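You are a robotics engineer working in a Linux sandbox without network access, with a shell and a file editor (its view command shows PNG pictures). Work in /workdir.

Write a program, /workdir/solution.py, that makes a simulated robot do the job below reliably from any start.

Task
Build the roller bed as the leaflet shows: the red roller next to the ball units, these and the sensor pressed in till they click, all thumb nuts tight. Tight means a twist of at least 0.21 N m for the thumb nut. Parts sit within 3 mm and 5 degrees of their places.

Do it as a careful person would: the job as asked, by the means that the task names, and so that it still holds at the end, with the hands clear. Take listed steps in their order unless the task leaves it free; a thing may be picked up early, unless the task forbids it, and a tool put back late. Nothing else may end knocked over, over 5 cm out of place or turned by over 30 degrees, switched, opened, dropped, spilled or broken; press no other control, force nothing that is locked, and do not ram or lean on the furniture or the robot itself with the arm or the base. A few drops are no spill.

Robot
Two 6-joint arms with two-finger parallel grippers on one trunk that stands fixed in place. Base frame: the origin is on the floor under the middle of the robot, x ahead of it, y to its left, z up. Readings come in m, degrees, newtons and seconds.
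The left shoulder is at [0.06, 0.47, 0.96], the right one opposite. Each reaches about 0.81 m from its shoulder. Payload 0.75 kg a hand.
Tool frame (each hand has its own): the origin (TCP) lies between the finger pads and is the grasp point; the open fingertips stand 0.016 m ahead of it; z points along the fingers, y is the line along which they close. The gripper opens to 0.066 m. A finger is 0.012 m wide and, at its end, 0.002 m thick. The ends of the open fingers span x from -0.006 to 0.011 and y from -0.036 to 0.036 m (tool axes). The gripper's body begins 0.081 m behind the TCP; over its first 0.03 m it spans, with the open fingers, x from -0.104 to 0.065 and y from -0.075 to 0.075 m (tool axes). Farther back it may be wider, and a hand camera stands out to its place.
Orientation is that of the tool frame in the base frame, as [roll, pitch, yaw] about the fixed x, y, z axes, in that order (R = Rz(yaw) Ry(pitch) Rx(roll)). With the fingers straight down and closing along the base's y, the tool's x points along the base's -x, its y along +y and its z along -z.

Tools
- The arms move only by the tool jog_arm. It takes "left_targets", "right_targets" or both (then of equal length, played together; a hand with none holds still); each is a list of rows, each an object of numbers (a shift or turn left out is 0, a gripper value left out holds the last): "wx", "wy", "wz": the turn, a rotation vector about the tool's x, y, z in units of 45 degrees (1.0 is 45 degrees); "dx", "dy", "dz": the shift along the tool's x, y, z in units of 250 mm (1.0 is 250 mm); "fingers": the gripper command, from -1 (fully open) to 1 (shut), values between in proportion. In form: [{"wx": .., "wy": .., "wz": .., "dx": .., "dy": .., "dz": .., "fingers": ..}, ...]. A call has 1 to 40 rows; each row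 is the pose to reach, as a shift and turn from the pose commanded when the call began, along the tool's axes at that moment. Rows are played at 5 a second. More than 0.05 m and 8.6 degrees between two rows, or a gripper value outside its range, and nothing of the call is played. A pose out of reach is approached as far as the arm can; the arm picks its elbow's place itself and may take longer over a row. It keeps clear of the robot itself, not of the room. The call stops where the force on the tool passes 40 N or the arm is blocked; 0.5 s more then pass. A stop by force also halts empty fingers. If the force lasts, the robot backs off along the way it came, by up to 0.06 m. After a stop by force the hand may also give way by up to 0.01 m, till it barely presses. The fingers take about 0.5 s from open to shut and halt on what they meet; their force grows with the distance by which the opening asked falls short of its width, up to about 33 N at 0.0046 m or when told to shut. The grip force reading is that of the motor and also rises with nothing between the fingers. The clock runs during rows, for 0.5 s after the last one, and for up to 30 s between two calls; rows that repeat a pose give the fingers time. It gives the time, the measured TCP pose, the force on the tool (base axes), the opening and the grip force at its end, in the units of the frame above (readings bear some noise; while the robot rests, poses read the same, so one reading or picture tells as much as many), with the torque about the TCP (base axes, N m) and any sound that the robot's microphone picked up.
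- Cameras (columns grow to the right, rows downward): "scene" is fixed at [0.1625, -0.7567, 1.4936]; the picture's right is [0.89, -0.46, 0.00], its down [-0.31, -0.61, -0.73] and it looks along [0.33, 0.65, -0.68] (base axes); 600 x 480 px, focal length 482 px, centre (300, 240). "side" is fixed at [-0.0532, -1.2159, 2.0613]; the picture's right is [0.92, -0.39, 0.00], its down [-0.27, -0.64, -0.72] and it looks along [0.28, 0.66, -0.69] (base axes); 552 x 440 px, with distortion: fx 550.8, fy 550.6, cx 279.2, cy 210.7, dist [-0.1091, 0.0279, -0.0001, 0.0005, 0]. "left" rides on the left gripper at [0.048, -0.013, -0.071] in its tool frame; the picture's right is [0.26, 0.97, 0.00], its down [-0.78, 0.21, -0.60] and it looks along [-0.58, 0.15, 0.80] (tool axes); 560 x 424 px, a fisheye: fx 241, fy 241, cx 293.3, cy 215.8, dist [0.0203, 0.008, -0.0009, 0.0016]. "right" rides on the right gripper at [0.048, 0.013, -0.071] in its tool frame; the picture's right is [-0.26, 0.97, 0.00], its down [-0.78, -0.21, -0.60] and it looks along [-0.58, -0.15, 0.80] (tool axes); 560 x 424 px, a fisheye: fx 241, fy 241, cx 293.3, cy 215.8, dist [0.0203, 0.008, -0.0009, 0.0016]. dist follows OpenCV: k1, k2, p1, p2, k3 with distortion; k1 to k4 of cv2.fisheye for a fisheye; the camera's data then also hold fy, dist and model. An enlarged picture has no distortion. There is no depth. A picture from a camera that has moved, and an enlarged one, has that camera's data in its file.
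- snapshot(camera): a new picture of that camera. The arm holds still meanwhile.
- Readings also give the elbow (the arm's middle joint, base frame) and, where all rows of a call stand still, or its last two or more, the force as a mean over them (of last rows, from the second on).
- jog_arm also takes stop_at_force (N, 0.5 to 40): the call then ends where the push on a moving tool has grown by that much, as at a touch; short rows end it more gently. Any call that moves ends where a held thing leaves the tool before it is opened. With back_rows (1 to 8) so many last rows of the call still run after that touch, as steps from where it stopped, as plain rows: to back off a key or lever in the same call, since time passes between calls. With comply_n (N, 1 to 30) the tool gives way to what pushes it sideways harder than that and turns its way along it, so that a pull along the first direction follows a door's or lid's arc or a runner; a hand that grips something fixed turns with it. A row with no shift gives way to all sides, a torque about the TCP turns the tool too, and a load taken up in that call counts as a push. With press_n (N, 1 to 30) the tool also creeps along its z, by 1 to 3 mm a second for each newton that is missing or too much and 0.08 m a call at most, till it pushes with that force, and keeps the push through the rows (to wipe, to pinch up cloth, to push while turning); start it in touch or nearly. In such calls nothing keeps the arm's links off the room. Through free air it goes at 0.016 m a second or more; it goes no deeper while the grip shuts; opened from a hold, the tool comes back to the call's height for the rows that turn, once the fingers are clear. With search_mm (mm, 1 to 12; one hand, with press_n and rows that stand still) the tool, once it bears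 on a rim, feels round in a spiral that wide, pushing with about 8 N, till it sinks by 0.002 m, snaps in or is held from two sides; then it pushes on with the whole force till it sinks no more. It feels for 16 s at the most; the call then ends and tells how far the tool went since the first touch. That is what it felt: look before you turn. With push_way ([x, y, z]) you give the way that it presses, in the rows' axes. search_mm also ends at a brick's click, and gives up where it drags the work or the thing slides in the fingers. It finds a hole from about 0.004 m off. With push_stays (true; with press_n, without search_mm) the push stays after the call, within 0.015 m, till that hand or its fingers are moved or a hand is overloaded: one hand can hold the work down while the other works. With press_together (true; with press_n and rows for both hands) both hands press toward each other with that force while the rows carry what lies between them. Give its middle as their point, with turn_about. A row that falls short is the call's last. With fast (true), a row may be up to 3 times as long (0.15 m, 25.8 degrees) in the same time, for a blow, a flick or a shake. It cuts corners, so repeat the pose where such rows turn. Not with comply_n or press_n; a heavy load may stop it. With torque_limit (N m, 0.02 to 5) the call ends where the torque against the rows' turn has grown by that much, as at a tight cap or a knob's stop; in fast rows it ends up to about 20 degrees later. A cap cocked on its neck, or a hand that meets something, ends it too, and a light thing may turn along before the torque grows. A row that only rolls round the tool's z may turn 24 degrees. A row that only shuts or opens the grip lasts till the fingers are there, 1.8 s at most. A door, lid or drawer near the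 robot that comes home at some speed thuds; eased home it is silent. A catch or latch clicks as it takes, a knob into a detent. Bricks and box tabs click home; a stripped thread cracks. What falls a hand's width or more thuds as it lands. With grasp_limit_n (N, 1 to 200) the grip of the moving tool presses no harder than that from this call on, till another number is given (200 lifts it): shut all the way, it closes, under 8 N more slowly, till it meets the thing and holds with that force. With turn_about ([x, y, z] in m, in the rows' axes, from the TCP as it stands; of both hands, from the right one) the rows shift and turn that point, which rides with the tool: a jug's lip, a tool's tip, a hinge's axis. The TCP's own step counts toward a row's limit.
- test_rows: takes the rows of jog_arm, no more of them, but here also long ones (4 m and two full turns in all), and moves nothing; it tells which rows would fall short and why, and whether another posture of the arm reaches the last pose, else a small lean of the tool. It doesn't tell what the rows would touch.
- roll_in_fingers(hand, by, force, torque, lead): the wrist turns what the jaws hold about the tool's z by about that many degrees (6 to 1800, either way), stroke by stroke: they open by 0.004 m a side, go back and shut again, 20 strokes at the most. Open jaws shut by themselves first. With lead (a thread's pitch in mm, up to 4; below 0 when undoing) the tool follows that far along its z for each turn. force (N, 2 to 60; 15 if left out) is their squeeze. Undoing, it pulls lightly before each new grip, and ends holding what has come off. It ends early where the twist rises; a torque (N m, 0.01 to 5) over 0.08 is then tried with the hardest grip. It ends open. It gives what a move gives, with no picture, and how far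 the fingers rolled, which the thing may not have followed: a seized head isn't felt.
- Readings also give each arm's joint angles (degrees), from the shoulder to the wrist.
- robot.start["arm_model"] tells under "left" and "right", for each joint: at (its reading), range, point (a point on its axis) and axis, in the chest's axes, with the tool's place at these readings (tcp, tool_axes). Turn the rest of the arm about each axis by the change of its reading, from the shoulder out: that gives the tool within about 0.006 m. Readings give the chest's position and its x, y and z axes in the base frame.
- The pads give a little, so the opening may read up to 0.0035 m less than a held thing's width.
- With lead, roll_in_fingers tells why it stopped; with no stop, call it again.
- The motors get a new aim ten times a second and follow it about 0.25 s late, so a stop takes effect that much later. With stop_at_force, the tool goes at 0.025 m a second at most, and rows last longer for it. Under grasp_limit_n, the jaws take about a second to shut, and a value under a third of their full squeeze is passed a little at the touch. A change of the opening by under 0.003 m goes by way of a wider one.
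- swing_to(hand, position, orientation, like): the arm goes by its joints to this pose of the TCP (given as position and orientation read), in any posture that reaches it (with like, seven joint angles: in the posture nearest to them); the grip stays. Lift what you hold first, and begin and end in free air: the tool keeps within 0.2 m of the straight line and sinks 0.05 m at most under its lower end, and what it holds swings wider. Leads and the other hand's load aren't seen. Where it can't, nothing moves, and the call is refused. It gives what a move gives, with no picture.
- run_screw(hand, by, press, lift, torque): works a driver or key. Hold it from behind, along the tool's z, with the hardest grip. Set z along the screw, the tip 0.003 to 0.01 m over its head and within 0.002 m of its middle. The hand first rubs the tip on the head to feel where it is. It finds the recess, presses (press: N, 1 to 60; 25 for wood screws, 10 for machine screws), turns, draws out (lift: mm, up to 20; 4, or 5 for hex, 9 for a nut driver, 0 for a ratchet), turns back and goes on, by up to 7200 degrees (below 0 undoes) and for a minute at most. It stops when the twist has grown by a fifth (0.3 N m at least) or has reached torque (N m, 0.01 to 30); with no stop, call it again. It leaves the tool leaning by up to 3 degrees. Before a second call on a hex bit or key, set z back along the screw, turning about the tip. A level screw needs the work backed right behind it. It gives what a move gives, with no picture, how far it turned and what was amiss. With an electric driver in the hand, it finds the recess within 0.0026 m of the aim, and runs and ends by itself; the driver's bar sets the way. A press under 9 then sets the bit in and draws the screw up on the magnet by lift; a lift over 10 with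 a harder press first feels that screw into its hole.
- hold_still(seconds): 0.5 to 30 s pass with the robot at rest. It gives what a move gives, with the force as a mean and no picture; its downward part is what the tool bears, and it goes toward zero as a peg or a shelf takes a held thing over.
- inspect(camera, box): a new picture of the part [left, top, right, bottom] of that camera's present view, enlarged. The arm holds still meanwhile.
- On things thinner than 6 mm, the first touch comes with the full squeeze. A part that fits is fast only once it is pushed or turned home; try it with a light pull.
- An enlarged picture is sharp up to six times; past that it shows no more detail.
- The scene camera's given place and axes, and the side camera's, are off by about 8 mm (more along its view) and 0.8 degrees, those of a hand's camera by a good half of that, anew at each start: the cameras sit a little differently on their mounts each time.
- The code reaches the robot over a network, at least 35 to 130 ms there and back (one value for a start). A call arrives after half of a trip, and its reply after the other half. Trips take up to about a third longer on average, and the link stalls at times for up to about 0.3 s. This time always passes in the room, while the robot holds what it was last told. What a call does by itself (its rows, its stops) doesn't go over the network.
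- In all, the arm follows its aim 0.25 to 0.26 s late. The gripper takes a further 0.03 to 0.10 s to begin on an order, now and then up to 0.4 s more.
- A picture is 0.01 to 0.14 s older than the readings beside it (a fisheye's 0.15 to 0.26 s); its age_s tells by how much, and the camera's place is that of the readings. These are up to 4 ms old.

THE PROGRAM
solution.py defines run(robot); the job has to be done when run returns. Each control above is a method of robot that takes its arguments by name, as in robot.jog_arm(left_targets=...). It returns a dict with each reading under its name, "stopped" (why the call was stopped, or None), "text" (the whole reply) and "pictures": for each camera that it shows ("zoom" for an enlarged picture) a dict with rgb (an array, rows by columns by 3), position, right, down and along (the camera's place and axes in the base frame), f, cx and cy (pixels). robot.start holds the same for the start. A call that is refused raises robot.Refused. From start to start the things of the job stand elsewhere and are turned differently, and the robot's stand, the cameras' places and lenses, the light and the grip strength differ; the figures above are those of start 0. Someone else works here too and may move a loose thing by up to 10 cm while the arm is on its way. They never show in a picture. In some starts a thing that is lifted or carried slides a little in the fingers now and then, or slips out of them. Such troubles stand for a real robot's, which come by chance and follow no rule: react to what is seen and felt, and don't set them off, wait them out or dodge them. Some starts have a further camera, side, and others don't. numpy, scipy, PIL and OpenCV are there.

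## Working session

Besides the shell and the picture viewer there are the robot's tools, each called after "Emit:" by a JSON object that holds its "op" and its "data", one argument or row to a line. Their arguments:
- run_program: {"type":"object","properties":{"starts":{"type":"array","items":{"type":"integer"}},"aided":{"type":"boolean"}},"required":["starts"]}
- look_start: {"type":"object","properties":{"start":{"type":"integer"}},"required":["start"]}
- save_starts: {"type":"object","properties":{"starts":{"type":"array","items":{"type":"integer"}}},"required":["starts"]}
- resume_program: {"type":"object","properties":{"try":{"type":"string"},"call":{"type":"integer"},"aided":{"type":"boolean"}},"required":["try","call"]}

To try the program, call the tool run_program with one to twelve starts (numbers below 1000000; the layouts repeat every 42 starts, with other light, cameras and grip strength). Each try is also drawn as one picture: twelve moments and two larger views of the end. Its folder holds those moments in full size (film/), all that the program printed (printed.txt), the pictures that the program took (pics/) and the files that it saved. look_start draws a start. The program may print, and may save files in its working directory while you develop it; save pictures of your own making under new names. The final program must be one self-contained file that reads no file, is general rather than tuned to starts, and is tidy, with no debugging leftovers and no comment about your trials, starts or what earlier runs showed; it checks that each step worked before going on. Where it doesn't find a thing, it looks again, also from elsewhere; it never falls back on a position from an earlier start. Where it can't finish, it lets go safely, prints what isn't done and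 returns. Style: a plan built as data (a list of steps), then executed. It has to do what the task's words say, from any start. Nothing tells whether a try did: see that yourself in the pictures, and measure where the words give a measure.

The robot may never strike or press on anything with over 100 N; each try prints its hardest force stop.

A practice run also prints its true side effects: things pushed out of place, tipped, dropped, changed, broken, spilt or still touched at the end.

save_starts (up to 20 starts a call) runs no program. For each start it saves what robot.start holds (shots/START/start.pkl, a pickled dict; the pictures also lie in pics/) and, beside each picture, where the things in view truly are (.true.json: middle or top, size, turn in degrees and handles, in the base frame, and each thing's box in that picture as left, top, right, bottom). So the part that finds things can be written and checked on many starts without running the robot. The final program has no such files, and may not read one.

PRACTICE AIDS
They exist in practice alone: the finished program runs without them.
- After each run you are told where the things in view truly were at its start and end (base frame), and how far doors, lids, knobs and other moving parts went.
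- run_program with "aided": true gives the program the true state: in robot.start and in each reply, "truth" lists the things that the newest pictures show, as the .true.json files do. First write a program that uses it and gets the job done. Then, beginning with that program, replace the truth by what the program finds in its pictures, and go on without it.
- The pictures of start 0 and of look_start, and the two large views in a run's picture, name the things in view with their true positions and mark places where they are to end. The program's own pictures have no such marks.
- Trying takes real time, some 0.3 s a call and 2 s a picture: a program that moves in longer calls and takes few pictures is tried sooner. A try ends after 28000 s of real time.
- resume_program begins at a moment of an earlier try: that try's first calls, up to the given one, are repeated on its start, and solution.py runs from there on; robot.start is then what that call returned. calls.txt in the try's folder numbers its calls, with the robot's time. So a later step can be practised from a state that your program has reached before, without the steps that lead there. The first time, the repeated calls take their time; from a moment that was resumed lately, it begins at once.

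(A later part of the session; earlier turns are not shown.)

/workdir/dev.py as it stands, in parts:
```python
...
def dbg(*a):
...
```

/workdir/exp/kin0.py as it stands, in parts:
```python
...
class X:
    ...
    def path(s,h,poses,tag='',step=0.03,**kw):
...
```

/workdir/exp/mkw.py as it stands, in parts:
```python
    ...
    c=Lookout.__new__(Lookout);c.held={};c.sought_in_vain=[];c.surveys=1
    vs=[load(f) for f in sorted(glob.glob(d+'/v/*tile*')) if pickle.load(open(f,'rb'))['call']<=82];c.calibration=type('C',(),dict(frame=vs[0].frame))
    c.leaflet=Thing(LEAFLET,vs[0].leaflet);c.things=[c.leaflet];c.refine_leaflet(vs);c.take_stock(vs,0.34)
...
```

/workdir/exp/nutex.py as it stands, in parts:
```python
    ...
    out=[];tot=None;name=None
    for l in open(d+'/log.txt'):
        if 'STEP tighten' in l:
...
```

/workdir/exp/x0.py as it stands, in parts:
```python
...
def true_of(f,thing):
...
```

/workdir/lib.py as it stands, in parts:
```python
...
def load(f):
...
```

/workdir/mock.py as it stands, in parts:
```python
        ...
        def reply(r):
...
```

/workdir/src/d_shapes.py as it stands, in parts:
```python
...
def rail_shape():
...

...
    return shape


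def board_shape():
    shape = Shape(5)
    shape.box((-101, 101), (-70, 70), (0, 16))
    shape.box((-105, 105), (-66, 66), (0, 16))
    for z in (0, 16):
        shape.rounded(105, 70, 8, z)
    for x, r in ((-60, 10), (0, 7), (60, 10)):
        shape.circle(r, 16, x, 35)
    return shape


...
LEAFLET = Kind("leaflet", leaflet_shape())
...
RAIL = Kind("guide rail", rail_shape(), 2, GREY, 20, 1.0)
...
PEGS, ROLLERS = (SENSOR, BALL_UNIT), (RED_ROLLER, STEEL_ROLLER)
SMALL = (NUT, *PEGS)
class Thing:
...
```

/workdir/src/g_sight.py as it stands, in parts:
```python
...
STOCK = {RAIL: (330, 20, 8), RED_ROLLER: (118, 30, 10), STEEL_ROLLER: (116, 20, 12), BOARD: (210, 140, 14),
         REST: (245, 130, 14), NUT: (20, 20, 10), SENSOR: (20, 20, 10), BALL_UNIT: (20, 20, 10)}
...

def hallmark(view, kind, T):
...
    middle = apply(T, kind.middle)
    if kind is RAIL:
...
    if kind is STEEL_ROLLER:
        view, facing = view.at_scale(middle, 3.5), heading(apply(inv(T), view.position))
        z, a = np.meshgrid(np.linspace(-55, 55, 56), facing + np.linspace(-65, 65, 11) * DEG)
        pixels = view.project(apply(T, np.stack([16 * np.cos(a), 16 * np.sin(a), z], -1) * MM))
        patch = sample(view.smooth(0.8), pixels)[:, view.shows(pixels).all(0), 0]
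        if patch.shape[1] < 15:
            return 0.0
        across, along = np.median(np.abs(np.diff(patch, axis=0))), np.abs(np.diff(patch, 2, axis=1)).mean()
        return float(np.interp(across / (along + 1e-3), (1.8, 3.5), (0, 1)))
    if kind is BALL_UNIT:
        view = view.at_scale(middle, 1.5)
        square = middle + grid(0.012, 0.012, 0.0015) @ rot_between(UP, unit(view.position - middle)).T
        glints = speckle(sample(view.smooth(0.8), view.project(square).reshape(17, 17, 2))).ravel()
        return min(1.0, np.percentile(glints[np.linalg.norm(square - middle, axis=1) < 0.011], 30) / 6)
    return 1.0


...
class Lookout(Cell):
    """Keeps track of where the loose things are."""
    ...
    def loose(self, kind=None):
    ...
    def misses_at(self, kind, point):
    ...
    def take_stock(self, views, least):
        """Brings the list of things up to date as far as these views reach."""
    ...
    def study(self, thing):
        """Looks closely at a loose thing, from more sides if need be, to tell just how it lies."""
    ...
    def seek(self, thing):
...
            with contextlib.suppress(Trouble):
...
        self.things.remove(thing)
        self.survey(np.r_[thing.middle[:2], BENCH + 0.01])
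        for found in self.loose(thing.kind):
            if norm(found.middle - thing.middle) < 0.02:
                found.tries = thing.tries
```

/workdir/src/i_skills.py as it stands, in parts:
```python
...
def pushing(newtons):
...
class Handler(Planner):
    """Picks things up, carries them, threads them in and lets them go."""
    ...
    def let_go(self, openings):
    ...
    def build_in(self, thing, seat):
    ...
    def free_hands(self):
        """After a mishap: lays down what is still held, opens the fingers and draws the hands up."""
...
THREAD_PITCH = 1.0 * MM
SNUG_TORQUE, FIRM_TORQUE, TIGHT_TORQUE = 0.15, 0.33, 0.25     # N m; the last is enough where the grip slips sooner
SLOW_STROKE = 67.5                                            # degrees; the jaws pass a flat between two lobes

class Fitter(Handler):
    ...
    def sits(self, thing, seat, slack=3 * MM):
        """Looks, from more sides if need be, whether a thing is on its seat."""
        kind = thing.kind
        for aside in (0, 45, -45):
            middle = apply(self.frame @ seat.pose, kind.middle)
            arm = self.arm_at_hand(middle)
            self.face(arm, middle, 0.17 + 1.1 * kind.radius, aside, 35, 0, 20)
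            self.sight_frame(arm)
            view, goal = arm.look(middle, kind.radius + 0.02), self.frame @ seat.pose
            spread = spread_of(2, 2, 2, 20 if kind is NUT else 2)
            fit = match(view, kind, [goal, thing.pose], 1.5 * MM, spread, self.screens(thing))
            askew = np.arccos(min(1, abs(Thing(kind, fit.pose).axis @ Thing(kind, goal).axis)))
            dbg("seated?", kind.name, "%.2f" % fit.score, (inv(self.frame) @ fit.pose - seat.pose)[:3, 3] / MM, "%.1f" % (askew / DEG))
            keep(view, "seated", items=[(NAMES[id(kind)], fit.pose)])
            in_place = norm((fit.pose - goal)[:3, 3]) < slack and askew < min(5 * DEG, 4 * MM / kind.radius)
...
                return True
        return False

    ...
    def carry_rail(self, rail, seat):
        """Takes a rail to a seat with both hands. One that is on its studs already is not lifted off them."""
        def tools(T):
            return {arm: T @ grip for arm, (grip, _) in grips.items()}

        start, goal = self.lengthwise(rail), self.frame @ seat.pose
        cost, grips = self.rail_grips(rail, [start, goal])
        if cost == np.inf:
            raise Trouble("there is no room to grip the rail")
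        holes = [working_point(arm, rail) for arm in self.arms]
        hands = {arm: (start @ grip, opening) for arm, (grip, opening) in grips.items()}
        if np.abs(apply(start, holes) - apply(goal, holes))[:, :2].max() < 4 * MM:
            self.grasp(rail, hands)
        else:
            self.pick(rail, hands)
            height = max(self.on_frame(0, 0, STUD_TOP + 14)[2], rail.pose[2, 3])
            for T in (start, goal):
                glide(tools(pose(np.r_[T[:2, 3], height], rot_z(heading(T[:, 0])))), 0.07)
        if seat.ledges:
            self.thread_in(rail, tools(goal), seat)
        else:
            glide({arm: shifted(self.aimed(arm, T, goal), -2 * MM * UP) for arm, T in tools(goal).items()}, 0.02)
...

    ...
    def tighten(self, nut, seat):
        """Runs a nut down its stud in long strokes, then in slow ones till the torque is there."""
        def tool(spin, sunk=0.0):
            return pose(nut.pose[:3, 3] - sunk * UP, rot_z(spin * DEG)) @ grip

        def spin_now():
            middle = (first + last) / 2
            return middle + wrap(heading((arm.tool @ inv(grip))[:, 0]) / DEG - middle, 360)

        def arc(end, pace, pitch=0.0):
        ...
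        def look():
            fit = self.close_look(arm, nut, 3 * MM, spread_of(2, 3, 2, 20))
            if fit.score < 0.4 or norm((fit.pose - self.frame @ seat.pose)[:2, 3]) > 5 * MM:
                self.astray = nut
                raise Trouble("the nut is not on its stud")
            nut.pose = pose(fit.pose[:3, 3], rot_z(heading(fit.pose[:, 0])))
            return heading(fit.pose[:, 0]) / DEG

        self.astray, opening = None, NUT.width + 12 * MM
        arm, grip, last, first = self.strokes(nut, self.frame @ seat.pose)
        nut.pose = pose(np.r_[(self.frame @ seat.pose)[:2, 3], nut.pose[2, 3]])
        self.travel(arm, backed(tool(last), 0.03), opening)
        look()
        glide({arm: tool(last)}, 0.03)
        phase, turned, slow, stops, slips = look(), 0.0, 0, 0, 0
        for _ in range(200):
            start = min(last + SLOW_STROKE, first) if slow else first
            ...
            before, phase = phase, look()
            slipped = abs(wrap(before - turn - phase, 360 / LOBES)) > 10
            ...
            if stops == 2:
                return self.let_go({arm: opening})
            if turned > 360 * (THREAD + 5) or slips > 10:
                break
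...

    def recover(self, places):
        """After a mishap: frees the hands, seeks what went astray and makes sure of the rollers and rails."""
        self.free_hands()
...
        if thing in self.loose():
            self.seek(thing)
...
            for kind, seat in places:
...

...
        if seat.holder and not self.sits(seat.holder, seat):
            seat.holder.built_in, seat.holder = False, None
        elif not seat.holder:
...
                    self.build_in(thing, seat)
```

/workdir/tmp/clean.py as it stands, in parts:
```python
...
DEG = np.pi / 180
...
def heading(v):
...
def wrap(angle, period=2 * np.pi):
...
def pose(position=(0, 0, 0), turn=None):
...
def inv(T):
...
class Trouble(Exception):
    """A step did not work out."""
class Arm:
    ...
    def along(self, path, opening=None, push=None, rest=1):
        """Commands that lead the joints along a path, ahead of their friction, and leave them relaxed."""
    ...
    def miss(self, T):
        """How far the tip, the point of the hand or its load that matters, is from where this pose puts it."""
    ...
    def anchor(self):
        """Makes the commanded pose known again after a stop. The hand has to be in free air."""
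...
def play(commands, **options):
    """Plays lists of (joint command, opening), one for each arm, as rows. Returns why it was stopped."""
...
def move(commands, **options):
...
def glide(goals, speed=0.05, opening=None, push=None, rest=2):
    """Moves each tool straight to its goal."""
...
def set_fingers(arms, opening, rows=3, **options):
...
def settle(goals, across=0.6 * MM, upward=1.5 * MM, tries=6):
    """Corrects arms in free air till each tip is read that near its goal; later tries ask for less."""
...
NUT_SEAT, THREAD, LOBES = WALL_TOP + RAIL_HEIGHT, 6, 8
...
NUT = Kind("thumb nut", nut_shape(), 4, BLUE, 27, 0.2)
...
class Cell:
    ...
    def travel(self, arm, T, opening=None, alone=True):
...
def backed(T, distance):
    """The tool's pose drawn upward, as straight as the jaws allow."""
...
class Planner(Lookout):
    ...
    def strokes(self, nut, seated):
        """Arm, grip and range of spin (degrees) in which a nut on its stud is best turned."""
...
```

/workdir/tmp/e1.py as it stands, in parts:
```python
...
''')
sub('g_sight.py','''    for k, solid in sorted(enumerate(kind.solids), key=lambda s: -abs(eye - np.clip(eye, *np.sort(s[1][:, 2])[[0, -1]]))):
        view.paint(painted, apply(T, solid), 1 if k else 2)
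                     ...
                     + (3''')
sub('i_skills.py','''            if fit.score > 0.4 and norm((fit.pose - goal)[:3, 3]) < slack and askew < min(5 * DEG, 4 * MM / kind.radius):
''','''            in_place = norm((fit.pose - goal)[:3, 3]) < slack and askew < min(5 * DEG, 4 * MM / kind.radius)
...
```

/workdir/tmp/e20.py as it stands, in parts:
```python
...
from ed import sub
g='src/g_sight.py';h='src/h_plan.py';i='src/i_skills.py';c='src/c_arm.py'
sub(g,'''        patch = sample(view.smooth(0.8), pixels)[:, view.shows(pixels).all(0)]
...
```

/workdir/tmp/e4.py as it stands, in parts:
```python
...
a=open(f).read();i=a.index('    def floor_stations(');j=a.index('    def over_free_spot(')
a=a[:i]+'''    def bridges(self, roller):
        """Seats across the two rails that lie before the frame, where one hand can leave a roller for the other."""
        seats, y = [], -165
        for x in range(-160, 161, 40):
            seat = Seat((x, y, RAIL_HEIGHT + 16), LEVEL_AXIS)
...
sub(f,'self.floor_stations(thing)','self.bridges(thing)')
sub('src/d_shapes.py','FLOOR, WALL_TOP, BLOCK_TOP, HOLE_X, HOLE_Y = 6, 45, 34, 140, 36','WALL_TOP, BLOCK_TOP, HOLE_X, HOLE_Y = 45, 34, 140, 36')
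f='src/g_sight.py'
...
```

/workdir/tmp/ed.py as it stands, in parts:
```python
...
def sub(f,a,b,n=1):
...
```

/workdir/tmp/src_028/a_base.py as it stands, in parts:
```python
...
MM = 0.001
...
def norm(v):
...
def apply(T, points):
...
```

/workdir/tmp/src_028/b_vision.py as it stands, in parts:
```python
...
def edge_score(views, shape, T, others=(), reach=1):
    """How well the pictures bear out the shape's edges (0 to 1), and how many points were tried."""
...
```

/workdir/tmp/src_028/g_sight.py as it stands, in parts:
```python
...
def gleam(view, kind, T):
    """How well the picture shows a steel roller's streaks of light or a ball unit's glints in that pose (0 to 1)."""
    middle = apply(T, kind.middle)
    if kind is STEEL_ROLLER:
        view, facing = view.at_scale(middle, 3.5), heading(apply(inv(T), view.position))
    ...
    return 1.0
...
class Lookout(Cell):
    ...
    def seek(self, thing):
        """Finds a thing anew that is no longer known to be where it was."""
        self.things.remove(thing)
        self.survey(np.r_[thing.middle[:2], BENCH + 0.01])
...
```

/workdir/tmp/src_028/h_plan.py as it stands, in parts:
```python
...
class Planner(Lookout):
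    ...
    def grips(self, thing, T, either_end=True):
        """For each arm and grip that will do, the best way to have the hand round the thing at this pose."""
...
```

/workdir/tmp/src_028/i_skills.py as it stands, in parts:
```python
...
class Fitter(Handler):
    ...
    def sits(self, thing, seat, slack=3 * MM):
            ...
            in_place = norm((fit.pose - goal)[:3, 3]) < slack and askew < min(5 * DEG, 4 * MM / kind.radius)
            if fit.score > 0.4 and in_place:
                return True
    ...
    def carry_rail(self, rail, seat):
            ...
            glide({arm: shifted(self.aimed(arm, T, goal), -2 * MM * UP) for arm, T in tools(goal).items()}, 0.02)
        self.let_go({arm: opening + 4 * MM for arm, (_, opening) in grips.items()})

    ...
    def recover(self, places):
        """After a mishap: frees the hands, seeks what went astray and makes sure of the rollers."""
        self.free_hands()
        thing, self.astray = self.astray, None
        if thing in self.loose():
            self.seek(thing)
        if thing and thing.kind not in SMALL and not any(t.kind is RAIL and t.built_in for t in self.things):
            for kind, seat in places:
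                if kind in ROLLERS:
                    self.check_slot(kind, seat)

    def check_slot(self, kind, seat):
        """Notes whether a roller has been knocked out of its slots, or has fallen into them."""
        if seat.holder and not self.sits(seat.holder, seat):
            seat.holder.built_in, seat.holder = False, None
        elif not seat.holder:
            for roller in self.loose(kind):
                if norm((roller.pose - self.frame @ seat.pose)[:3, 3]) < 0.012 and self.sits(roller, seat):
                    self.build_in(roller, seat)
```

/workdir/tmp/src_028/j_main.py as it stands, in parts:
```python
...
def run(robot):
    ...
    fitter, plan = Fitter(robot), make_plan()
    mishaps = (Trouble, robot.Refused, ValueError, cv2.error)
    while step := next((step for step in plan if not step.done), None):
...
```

```bash
cd /workdir && cp -r src tmp/src_028 && cat > tmp/e2.py <<'EOF'
import sys; sys.path.insert(0,'tmp')
from ed import sub
sub('g_sight.py','gleam(','hallmark(',0)
sub('g_sight.py','''    """How well the picture shows a steel roller's streaks of light or a ball unit's glints in that pose (0 to 1)."""
    middle = apply(T, kind.middle)
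''','''    """How well the picture shows a rail's ends, a steel roller's streaks or a ball unit's glints there (0 to 1)."""
    middle = apply(T, kind.middle)
    if kind is RAIL:
        score, count = edge_score([view], RAIL_ENDS, T)
        return min(1.0, score / 0.8) if count > 12 else 1.0
''')
sub('d_shapes.py','''def board_shape():''','''def rail_ends():
    """Only the edges that run across a rail: those of its ends and holes."""
    shape = rail_shape()
    across = np.abs(shape.tangents[:, 0]) < 0.8
    shape.points, shape.tangents = shape.points[across], shape.tangents[across]
    return shape


def board_shape():''')
sub('d_shapes.py','''PEGS, ROLLERS =''','''RAIL_ENDS = rail_ends()
PEGS, ROLLERS =''')
sub('g_sight.py','''        """Finds a thing anew that is no longer known to be where it was."""
''','''        """Finds a thing anew that is no longer known to be where it was. A rail seldom gets far."""
        if thing.kind is RAIL and not self.misses_at(RAIL, thing.middle):
            with contextlib.suppress(Trouble):
                return self.study(thing)
''')
sub('i_skills.py','''            if fit.score > 0.4 and in_place:''','''            if in_place and fit.score > (0.7 if kind is RAIL else 0.4):''')
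sub('i_skills.py','''        self.let_go({arm: opening + 4 * MM for arm, (_, opening) in grips.items()})''',
'''        self.let_go({arm: opening + (4 + 15 * abs(grip[2, 1])) * MM for arm, (grip, opening) in grips.items()})''')
sub('i_skills.py','''makes sure of the rollers."""
        self.free_hands()
        thing, self.astray = self.astray, None
        if thing in self.loose():
            self.seek(thing)
        if thing and thing.kind not in SMALL and not any(t.kind is RAIL and t.built_in for t in self.things):
            for kind, seat in places:
                if kind in ROLLERS:
                    self.check_slot(kind, seat)

    def check_slot(self, kind, seat):
        """Notes whether a roller has been knocked out of its slots, or has fallen into them."""
        if seat.holder and not self.sits(seat.holder, seat):
            seat.holder.built_in, seat.holder = False, None
        elif not seat.holder:
            for roller in self.loose(kind):
                if norm((roller.pose - self.frame @ seat.pose)[:3, 3]) < 0.012 and self.sits(roller, seat):
                    self.build_in(roller, seat)''','''makes sure of the rollers and rails."""
        self.free_hands()
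        thing = self.astray
        if thing in self.loose():
            self.seek(thing)
        self.astray, covered = None, any(t.kind is RAIL and t.built_in for t in self.things)
        if thing and thing.kind not in SMALL:
            for kind, seat in places:
                if kind in ROLLERS and not covered or kind is RAIL and not seat.holder:
                    self.check_seat(kind, seat)

    def check_seat(self, kind, seat):
        """Notes whether a part has been knocked off its seat, or has fallen onto it."""
        if seat.holder and not self.sits(seat.holder, seat):
            seat.holder.built_in, seat.holder = False, None
        elif not seat.holder:
            for thing in self.loose(kind):
                if norm((thing.pose - self.frame @ seat.pose)[:3, 3]) < 0.012 and self.sits(thing, seat):
                    self.build_in(thing, seat)''')
EOF
python3 tmp/e2.py; cat > exp/rs.py <<'EOF'
from lib import *
import lib
def cell(d,lo=0,hi=85):
    c=Lookout.__new__(Lookout);c.held={};c.sought_in_vain=[];c.surveys=1
    vs=[load(f) for f in sorted(glob.glob(d+'/v/*tile*'))[:200] if lo<=pickle.load(open(f,'rb'))['call']<=hi];c.calibration=type('C',(),dict(frame=vs[0].frame))
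    c.leaflet=Thing(LEAFLET,vs[0].leaflet);c.things=[c.leaflet];return c,vs
for k in list(STOCK):
    if k is not RAIL: del STOCK[k]
for d in sorted(glob.glob('runs/02[38]_*')):
    out=[];lib.dbg=lambda *a:out.append('%s %s'%(a[2],a[3].round()))
    c,vs=cell(d);c.take_stock(vs,0.34)
    old=[' '.join(l.split('rail')[1].replace('[','').split()[:3]) for l in open(d+'/log.txt') if 'stock guide' in l][:2]
    print(d[5:],out,old,flush=True)
EOF
timeout 500 ./py exp/rs.py
```

```text
023_start20 ['0.75 [ 379. -133.  747.]', '0.75 [313.  27. 747.]'] ['0.75 379.3 -133.29', '0.75 313.16 27.28']
023_start21 ['0.75 [ 268. -105.  747.]', '0.75 [335. -79. 747.]'] ['0.75 268.04 -104.67', '0.75 334.53 -79.04']
023_start22 ['0.75 [315. -60. 747.]', '0.74 [ 370. -107.  747.]'] ['0.75 314.72 -60.33', '0.74 370.23 -106.71']
023_start23 ['0.75 [281. -15. 747.]', '0.75 [335.  24. 747.]'] ['0.75 280.78 -15.12', '0.75 335.06 24.27']
023_start24 ['0.75 [281. -18. 747.]', '0.75 [355. -29. 747.]'] ['0.75 281.29 -18.25', '0.75 354.66 -29.46']
023_start25 ['0.75 [317. -63. 747.]', '0.74 [381.  -7. 747.]'] ['0.75 316.96 -63.2', '0.73 381.08 -6.9']
023_start26 ['0.75 [252.  43. 747.]', '0.75 [ 239. -304.  747.]'] ['0.75 252.19 43.25', '0.75 239.02 -304.43']
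023_start27 ['0.75 [443. -76. 747.]', '0.75 [496. -59. 747.]'] ['0.75 442.58 -76.29', '0.75 495.82 -58.89']
023_start28 ['0.75 [377. -39. 747.]', '0.75 [418. -33. 747.]'] ['0.75 377.41 -38.94', '0.75 418.37 -32.77']
023_start29 ['0.75 [332. -86. 747.]', '0.60 [386.  60. 747.]'] ['0.75 331.9 -86.46', '0.60 385.78 60.31']
028_start336 ['0.74 [385. -50. 747.]', '0.74 [455. -44. 747.]'] ['0.74 385.23 -49.82', '0.74 455.47 -44.47']
028_start337 ['0.75 [450.  23. 747.]', '0.74 [375.  32. 747.]'] ['0.74 375.44 31.77', '0.75 449.75 23.03']
028_start338 ['0.75 [ 280. -148.  747.]', '0.75 [ 338. -208.  747.]'] ['0.75 280.44 -147.85', '0.75 338.23 -207.97']
028_start339 ['0.75 [260.  86. 747.]', '0.64 [337. 106. 747.]'] ['0.75 260.18 85.67', '0.72 337.43 106.18']
028_start341 ['0.75 [ 286. -165.  747.]', '0.75 [ 354. -105.  747.]'] ['0.75 286.03 -164.95', '0.75 353.77 -104.64']
028_start346 ['0.75 [378. -88. 747.]', '0.75 [428. -65. 747.]'] ['0.75 377.66 -87.5', '0.75 428.41 -65.31']
028_start347 ['0.74 [388.  16. 747.]', '0.75 [ 310. -167.  747.]'] ['0.74 387.85 16.17', '0.75 309.59 -166.82']
028_start351 ['0.75 [332.  48. 747.]', '0.75 [ 278. -110.  747.]'] ['0.75 332.07 48.06', '0.75 277.63 -110.2']
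028_start352 ['0.75 [340.  -3. 747.]', '0.75 [288.  27. 747.]'] ['0.75 340.28 -2.59', '0.75 287.99 27.21']
028_start354 ['0.75 [ 391. -171.  747.]', '0.74 [457.  15. 747.]'] ['0.75 390.71 -171.49', '0.74 456.97 14.69']
028_start362 ['0.75 [252.  44. 747.]', '0.75 [ 239. -305.  747.]'] ['0.75 252.06 43.53', '0.75 239.38 -304.61']
028_start363 ['0.75 [497. -58. 747.]', '0.75 [443. -74. 747.]'] ['0.75 496.53 -57.63', '0.75 443. -74.39']
```

```bash
cd /workdir && for s in 023_start25 023_start29 025_start63 028_start354 028_start336; do echo $s; grep -B5 -A6 -m1 "is not under the hand" runs/$s/log.txt | grep -v sight | sed -E 's/ +/ /g' | cut -c1-130; done; grep -B6 -A3 "passed its limit" runs/023_start20/log.txt | sed -E 's/ +/ /g' | cut -c1-150 | head -12
```

```text
023_start25
[793 1416 162] seated? thumb nut 0.85 [-0.35 0.5 -0.65] 0.6
[793 1416 162] STEP tighten the far right thumb nut
[796 1424 163] study thumb nut 0.98 0.93 1.00 [-0.11 -0.11 -0.41] [-0.01 -0. 1. ]
[797 1424 164] leg thumb nut right 10 cost 0.7+0.2 then 0.0 [150. 72. 65.] [0. 0. 1.]
[799 1432 164] close right thumb nut 0.00 n 106 [ 9.02 -1.54 -0.01 0. 0. 30. ]
[799 1432 164] TROUBLE the thumb nut is not under the hand
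[803 1442 165] stock thumb nut 0.87 [ 484.41 -382.71 764.5 ] 1.0
[803 1442 165] STEP tighten the far right thumb nut
[805 1446 166] study thumb nut 0.96 0.93 1.00 [ 0.69 0.49 -0.72] [-0.01 -0. 1. ]
[806 1446 167] leg thumb nut right 10 cost 0.5+0.2 then 0.0 [150. 72. 65.] [0. 0. 1.]
[808 1451 167] close right thumb nut 0.89 n 106 [-0.16 -0.07 -0.97 0.17 -0.21 -0.07]
[812 1457 167] at grip [-0.45 0.76 -0.42]
023_start29
[649 1184 92] seated? thumb nut 0.90 [ 0.15 0.71 -0.41] 0.6
[649 1184 92] STEP tighten the far right thumb nut
[652 1192 93] study thumb nut 0.99 0.93 1.00 [ 0.4 0.23 -0.57] [-0.01 0. 1. ]
[653 1192 94] leg thumb nut right 20 cost 0.8+0.3 then 0.0 [150. 72. 65.] [0. 0. 1.]
[655 1197 94] close right thumb nut 0.00 n 106 [12.71 -4.81 0.24 -0.1 0.02 15. ]
[655 1197 94] TROUBLE the thumb nut is not under the hand
[659 1207 95] stock thumb nut 0.84 [ 513.72 -255.81 764.5 ] 1.0
[659 1207 95] STEP tighten the far right thumb nut
[661 1212 96] study thumb nut 0.98 0.93 1.00 [-0.56 -1.12 -0.64] [-0.01 0. 1. ]
[662 1212 97] leg thumb nut right 15 cost 0.5+0.5 then 0.0 [150. 72. 65.] [0. 0. 1.]
[664 1218 97] close right thumb nut 0.90 n 108 [ 0.5 0.01 -0.72 -0.27 -0.52 44.55]
025_start63
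[795 1600 235] seated? thumb nut 0.89 [-0.35 0.79 -0.63] 0.7
[795 1600 235] STEP tighten the near left thumb nut
[797 1604 238] study thumb nut 0.96 0.93 1.00 [ 3.54 0.85 -2.29] [-0. 0. 1.]
[798 1604 239] leg thumb nut right 20 cost 0.9+0.3 then 0.0 [-150. -72. 65.] [0. 0. 1.]
[800 1611 239] close right thumb nut 0.00 n 106 [ 7.53 -12.22 0.03 0.49 1.92 30.26]
[800 1611 239] TROUBLE the thumb nut is not under the hand
[804 1618 240] stock thumb nut 0.88 [ 397.37 -373.76 764.5 ] 1.0
[804 1618 240] STEP tighten the near left thumb nut
[806 1623 241] study thumb nut 0.99 0.93 1.00 [ 0.35 0.01 -0.84] [-0. 0.01 1. ]
[807 1623 242] leg thumb nut right 20 cost 0.9+0.3 then 0.0 [-150. -72. 65.] [0. 0. 1.]
[809 1632 243] close right thumb nut 0.92 n 107 [-0.14 0.22 -0.46 0.28 -0.13 0.38]
[812 1637 243] at grip [0.4 0.53 0.67]
028_start354
[479 986 247] set down [ 0. -1.31 -0.14] [2.1 4.1 0.7]
[484 1001 247] study thumb nut 0.99 0.94 1.00 [-0.03 0.16 -1.46] [-0.01 -0.01 1. ]
[485 1001 248] leg thumb nut left 25 cost 0.8+0.5 then 0.0 [-150. 72. 65.] [0. 0. 1.]
[487 1007 248] close left thumb nut 0.00 n 104 [-12. 4.5 -0. -0. 0. 15. ]
[487 1007 248] TROUBLE the thumb nut is not under the hand
[491 1015 249] stock thumb nut 0.88 [438.28 84.66 748.5 ] 1.0
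[491 1015 249] STEP tighten the far left thumb nut
[493 1020 250] study thumb nut 0.99 0.94 1.00 [ 0.04 1.23 -1.19] [-0.01 -0.01 1. ]
[494 1020 251] leg thumb nut left 25 cost 0.8+0.5 then 0.0 [-150. 72. 65.] [0. 0. 1.]
[496 1024 251] close left thumb nut 0.91 n 104 [ 1.32 -0.71 -0.63 -0.29 -0.6 44.14]
028_start336
[202 399 94] STEP lay in steel roller 1
[205 408 94] study steel roller 0.63 1.00 1.00 [ 0.19 0.37 -0.75] [-0.78 0.63 -0. ]
[206 408 100] leg steel roller left -60 cost 1.3+0.8 then 5.0 [ 0. -165. 30.] [ 0. -1. 0.]
[208 416 100] close left steel roller 0.01 n 223 [ 14.14 -10.19 -0.77 0.38 0.5 1.55]
[208 416 100] TROUBLE the steel roller is not under the hand
[212 424 152] stock steel roller 0.62 [689.62 261.12 756.69] 0.01
[215 458 153] seated? red roller 0.70 [ 0.06 -1.51 -0.3 ] 0.9
[215 458 153] STEP lay in steel roller 1
[217 462 154] study steel roller 0.75 1.00 1.00 [-1.77 -0.4 -0.85] [ 0.29 0.96 -0.02]
[218 462 163] leg steel roller left 90 cost 2.7+0.4 then 5.0 [ -40. -165. 30.] [ 0. -1. 0.]
[885 1576 107] hover [-0.11 -0.57 0.82] []
[886 1578 107] lowered [-1.46 -3.22 -8.69] [4.9 6.4 2.8]
[887 1580 107] pushed [-1.72 -3.52 -8.61] [ 9.2 12.6 3.7]
[889 1581 107] sight right doubt 1.6 score 0.62 n 80 [7.]
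[890 1581 107] in hand right thumb nut 0.81 n 110 [-0.04 -0.15 0.03 -0.57 0.17 -0.07]
[895 1589 107] hover [ 0. -0.01 0.98] []
[897 1592 107] STOPPED jog_arm stopped in row 9 (right hand): the force on the tool passed its limit at 40 N (the readings are from after the stop); t
[897 1592 107] TROUBLE stopped in row 9 (right hand): the force on the tool passed its limit at 40 N (the readings are from after the stop); the comma
[905 1616 108] stock thumb nut 0.90 [ 358.04 -244.02 750.51] 0.96
[905 1616 108] STEP tighten the near left thumb nut
[907 1621 109] study thumb nut 1.00 0.94 1.00 [ 0.07 0.22 -1.38] [-0. -0. 1.]
```

```bash
cd /workdir && cat > tmp/e3.py <<'EOF'
import sys; sys.path.insert(0,'tmp')
from ed import sub
s=open('src/i_skills.py').read()
a=s.index("        self.astray, opening = None, NUT.width + 12 * MM");b=s.index("    def recover(")
s=s[:a]+'''        def stroke(slow, limit):
            """Grips, turns and opens. Gives the turn, and whether the torque was reached and the fingers slipped."""
            start, before = min(last + SLOW_STROKE, first) if slow else first, heading(nut.pose[:, 0])
            move({arm: arm.along(arc(start, 15), opening, rest=2)}, fast=True)
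            settle({arm: tool(start)}, 1.0 * MM, 1.5 * MM, 4 if slow else 2)
            set_fingers([arm], 0.0)
            high = (nut.pose - self.frame @ seat.pose)[2, 3] > 4.5 * MM
            path = arm.along(arc(last, 2.5 if slow else 8, THREAD_PITCH), 0.0, pushing(3 * high), rest=2)
            reason = play({arm: path[:-1]}, torque_limit=limit) or ""
            turn, reached = start - spin_now(), "torque" in reason or "twist" in reason
            dbg("stroke %.0f of %.0f" % (turn, start - last), limit, reached, arm.miss(tool(spin_now())) / MM, arm.force, arm.torque, "%.1f" % (arm.opening / MM), arm.reply[arm.hand + "_grasp_force"])
            set_fingers([arm], opening)
            arm.anchor()
            look()
            lag = wrap((before - heading(nut.pose[:, 0])) / DEG - turn, 360 / LOBES)
            dbg("nut", "%.1f" % lag, (inv(self.frame) @ nut.pose - seat.pose)[:3, 3] / MM, true_of(self, nut))
            return turn, reached, bool(abs(lag) > 10)

        self.astray, opening = None, NUT.width + 12 * MM
        arm, grip, last, first = self.strokes(nut, self.frame @ seat.pose)
        nut.pose = pose(np.r_[(self.frame @ seat.pose)[:2, 3], nut.pose[2, 3]])
        self.travel(arm, backed(tool(last), 0.03), opening)
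        look()
        glide({arm: tool(last)}, 0.03)
        look()
        turned, slow, stops, slips = 0.0, 0, 0, 0
        for _ in range(200):
            turn, reached, slipped = stroke(slow, PROOF_TORQUES[(slips > 2) + (slips > 10)] if slow else SNUG_TORQUE)
            stops = stops + 1 if slow and reached else stops * slipped
            slips += bool(slow and slipped and not reached)
            slow, turned = 4 if reached or slipped else max(slow - 1, 0), turned + turn * (not slipped)
            if stops == 2 or turned > 360 * (THREAD + 3) or slips > 25:
                break
        if stops < 2:
            raise Trouble("the nut does not come tight")
        for _ in range(2):
            stroke(True, UTMOST_TORQUE)
        self.let_go({arm: opening})

'''+s[b:]
open('src/i_skills.py','w').write(s)
sub('i_skills.py','''            return heading(fit.pose[:, 0]) / DEG
''','')
sub('i_skills.py','''SNUG_TORQUE, FIRM_TORQUE, TIGHT_TORQUE = 0.15, 0.33, 0.25     # N m; the last is enough where the grip slips sooner
''','''SNUG_TORQUE, UTMOST_TORQUE = 0.15, 0.5                        # N m
PROOF_TORQUES = 0.33, 0.25, 0.22                              # the lesser ones serve where the grip slips sooner
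''')
sub('i_skills.py','''then in slow ones till the torque is there."""''','''then in slow ones till the torque is there, and two more."""''')
EOF
python3 tmp/e3.py; python3 strip.py tmp/clean.py; python3 tmp/unused.py tmp/clean.py; ./build.sh exp/x0.py; timeout 500 ./py mock.py 10 2>&1 | cut -c1-200 | tail -5
```

```text
2457 lines; long: []
def run
attrs set()
The roller bed is built.
10 ok time 1155 calls 466 pics 197
```

```bash
cd /workdir && cat > tmp/e4.py <<'EOF'
import sys; sys.path.insert(0,'tmp')
from ed import sub
sub('i_skills.py','360 * (THREAD + 3)','360 * (THREAD + 5)')
sub('j_main.py','(Trouble, robot.Refused, ValueError, cv2.error)','(Trouble, robot.Refused, ArithmeticError, LookupError, ValueError, cv2.error)')
sub('g_sight.py','''        """Finds a thing anew that is no longer known to be where it was. A rail seldom gets far."""''','''        """Finds a thing anew that is no longer known to be where it was. A rail is first sought where it was left."""''')
EOF
python3 tmp/e4.py; cat > exp/inj.py <<'EOF'
_lg=Handler.let_go;_n=[0]
def let_go(s,o):
    rail=any(t.kind is RAIL and t.pose[2,3]<0.79+0.03 and abs(apply(inv(s.frame),(a.tool@h)[:3,3])[1]-.072)<.005 for a,(t,h) in s.held.items())
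    _lg(s,o)
    if rail and not _n[0]:
        _n[0]=1;Lookout.seek=_seek;raise Trouble('injected')
Handler.let_go=let_go;_seek=Lookout.seek
EOF
./build.sh exp/x0.py exp/x1.py exp/inj.py; timeout 280 ./py mock.py 10 2>&1 | cut -c1-200 | tail -5; grep -A22 injected tmp/mock_start10/log.txt | grep -v sight | cut -c1-100
python3 strip.py && python3 tmp/unused.py solution.py && cp solution.py tmp/clean.py && cat tmp/clean.py dev.py exp/x0.py > solution.py && timeout 280 ./py mock.py 3 | tail -3; python3 strip.py; tail -25 solution.py
```

```text
put on the far guide rail: injected
The roller bed is built.
10 ok time 874 calls 353 pics 173
[363 616 49] TROUBLE injected
[368 632 49] study guide rail 0.80 0.80 0.80 [0. 0. 0.] [ 0. -0.  1.]
[372 635 49] seated? red roller 0.80 [0. 0. 0.] 0.0
[375 636 50] seated? steel roller 0.80 [0. 0. 0.] 0.0
[378 638 50] seated? steel roller 0.80 [0. 0. 0.] 0.0
[381 640 50] seated? steel roller 0.80 [0. 0. 0.] 0.0
[384 642 50] seated? steel roller 0.80 [0. 0. 0.] 0.0
[387 645 50] seated? guide rail 0.80 [ 0. -0.  0.] 0.0
[387 645 50] STEP put on the near guide rail
[389 647 50] study guide rail 0.80 0.80 0.80 [0. 0. 0.] [-0.  0.  1.]
[390 647 50] rail grip left {'x': 155, 'l': 10, 'f': 0, 's': 0, 'c': 0, 'h': 0} 1.9
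[390 647 50] rail grip right {'x': 125, 'l': 10, 'f': 0, 's': 0, 'c': 0, 'h': 0} 1.6
[390 647 50] stopovers [3.54] [0.] -0.07200000000000001
[390 647 50] rail grip left {'x': 155, 'l': 10, 'f': 0, 's': 0, 'c': 0, 'h': 0} 1.9
[390 647 50] rail grip right {'x': 125, 'l': 10, 'f': 0, 's': 0, 'c': 0, 'h': 0} 1.6
2457 lines; long: []
def run
attrs set()
The roller bed is built.
3 ok time 1053 calls 426 pics 179
2457 lines; long: []
          for k, x in enumerate(SLOTS[1:], 1)),
        *(Step(f"put on the {name} guide rail", Fitter.fit_rail, RAIL,
               Seat((0, side * STUD_Y, WALL_TOP), None, [STUD_TOP - WALL_TOP, RAIL_HEIGHT])) for name, side in sides),
        *(Step(f"tighten the {name} {which} thumb nut", Fitter.fit_nut, NUT,
               Seat((end * STUD_X, side * STUD_Y, NUT_SEAT))) for name, side in sides for which, end in ends),
    ]


def run(robot):
    fitter, plan = Fitter(robot), make_plan()
    mishaps = (Trouble, robot.Refused, ArithmeticError, LookupError, ValueError, cv2.error)
    while step := next((step for step in plan if not step.done), None):
        if step.attempts == ATTEMPTS:
            break
        try:
            step.carry_out(fitter)
        except mishaps as mishap:
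            print(f"{step.name}: {mishap}")
            with contextlib.suppress(*mishaps):
                fitter.recover([(step.kind, step.seat) for step in plan if step.seat])
    for withdraw in (fitter.free_hands, lambda: fitter.park(fitter.left), lambda: fitter.park(fitter.right)):
        with contextlib.suppress(*mishaps):
            withdraw()
    undone = [step.name for step in plan if not step.done]
    print("Not done: " + "; ".join(undone) if undone else "The roller bed is built.")
```

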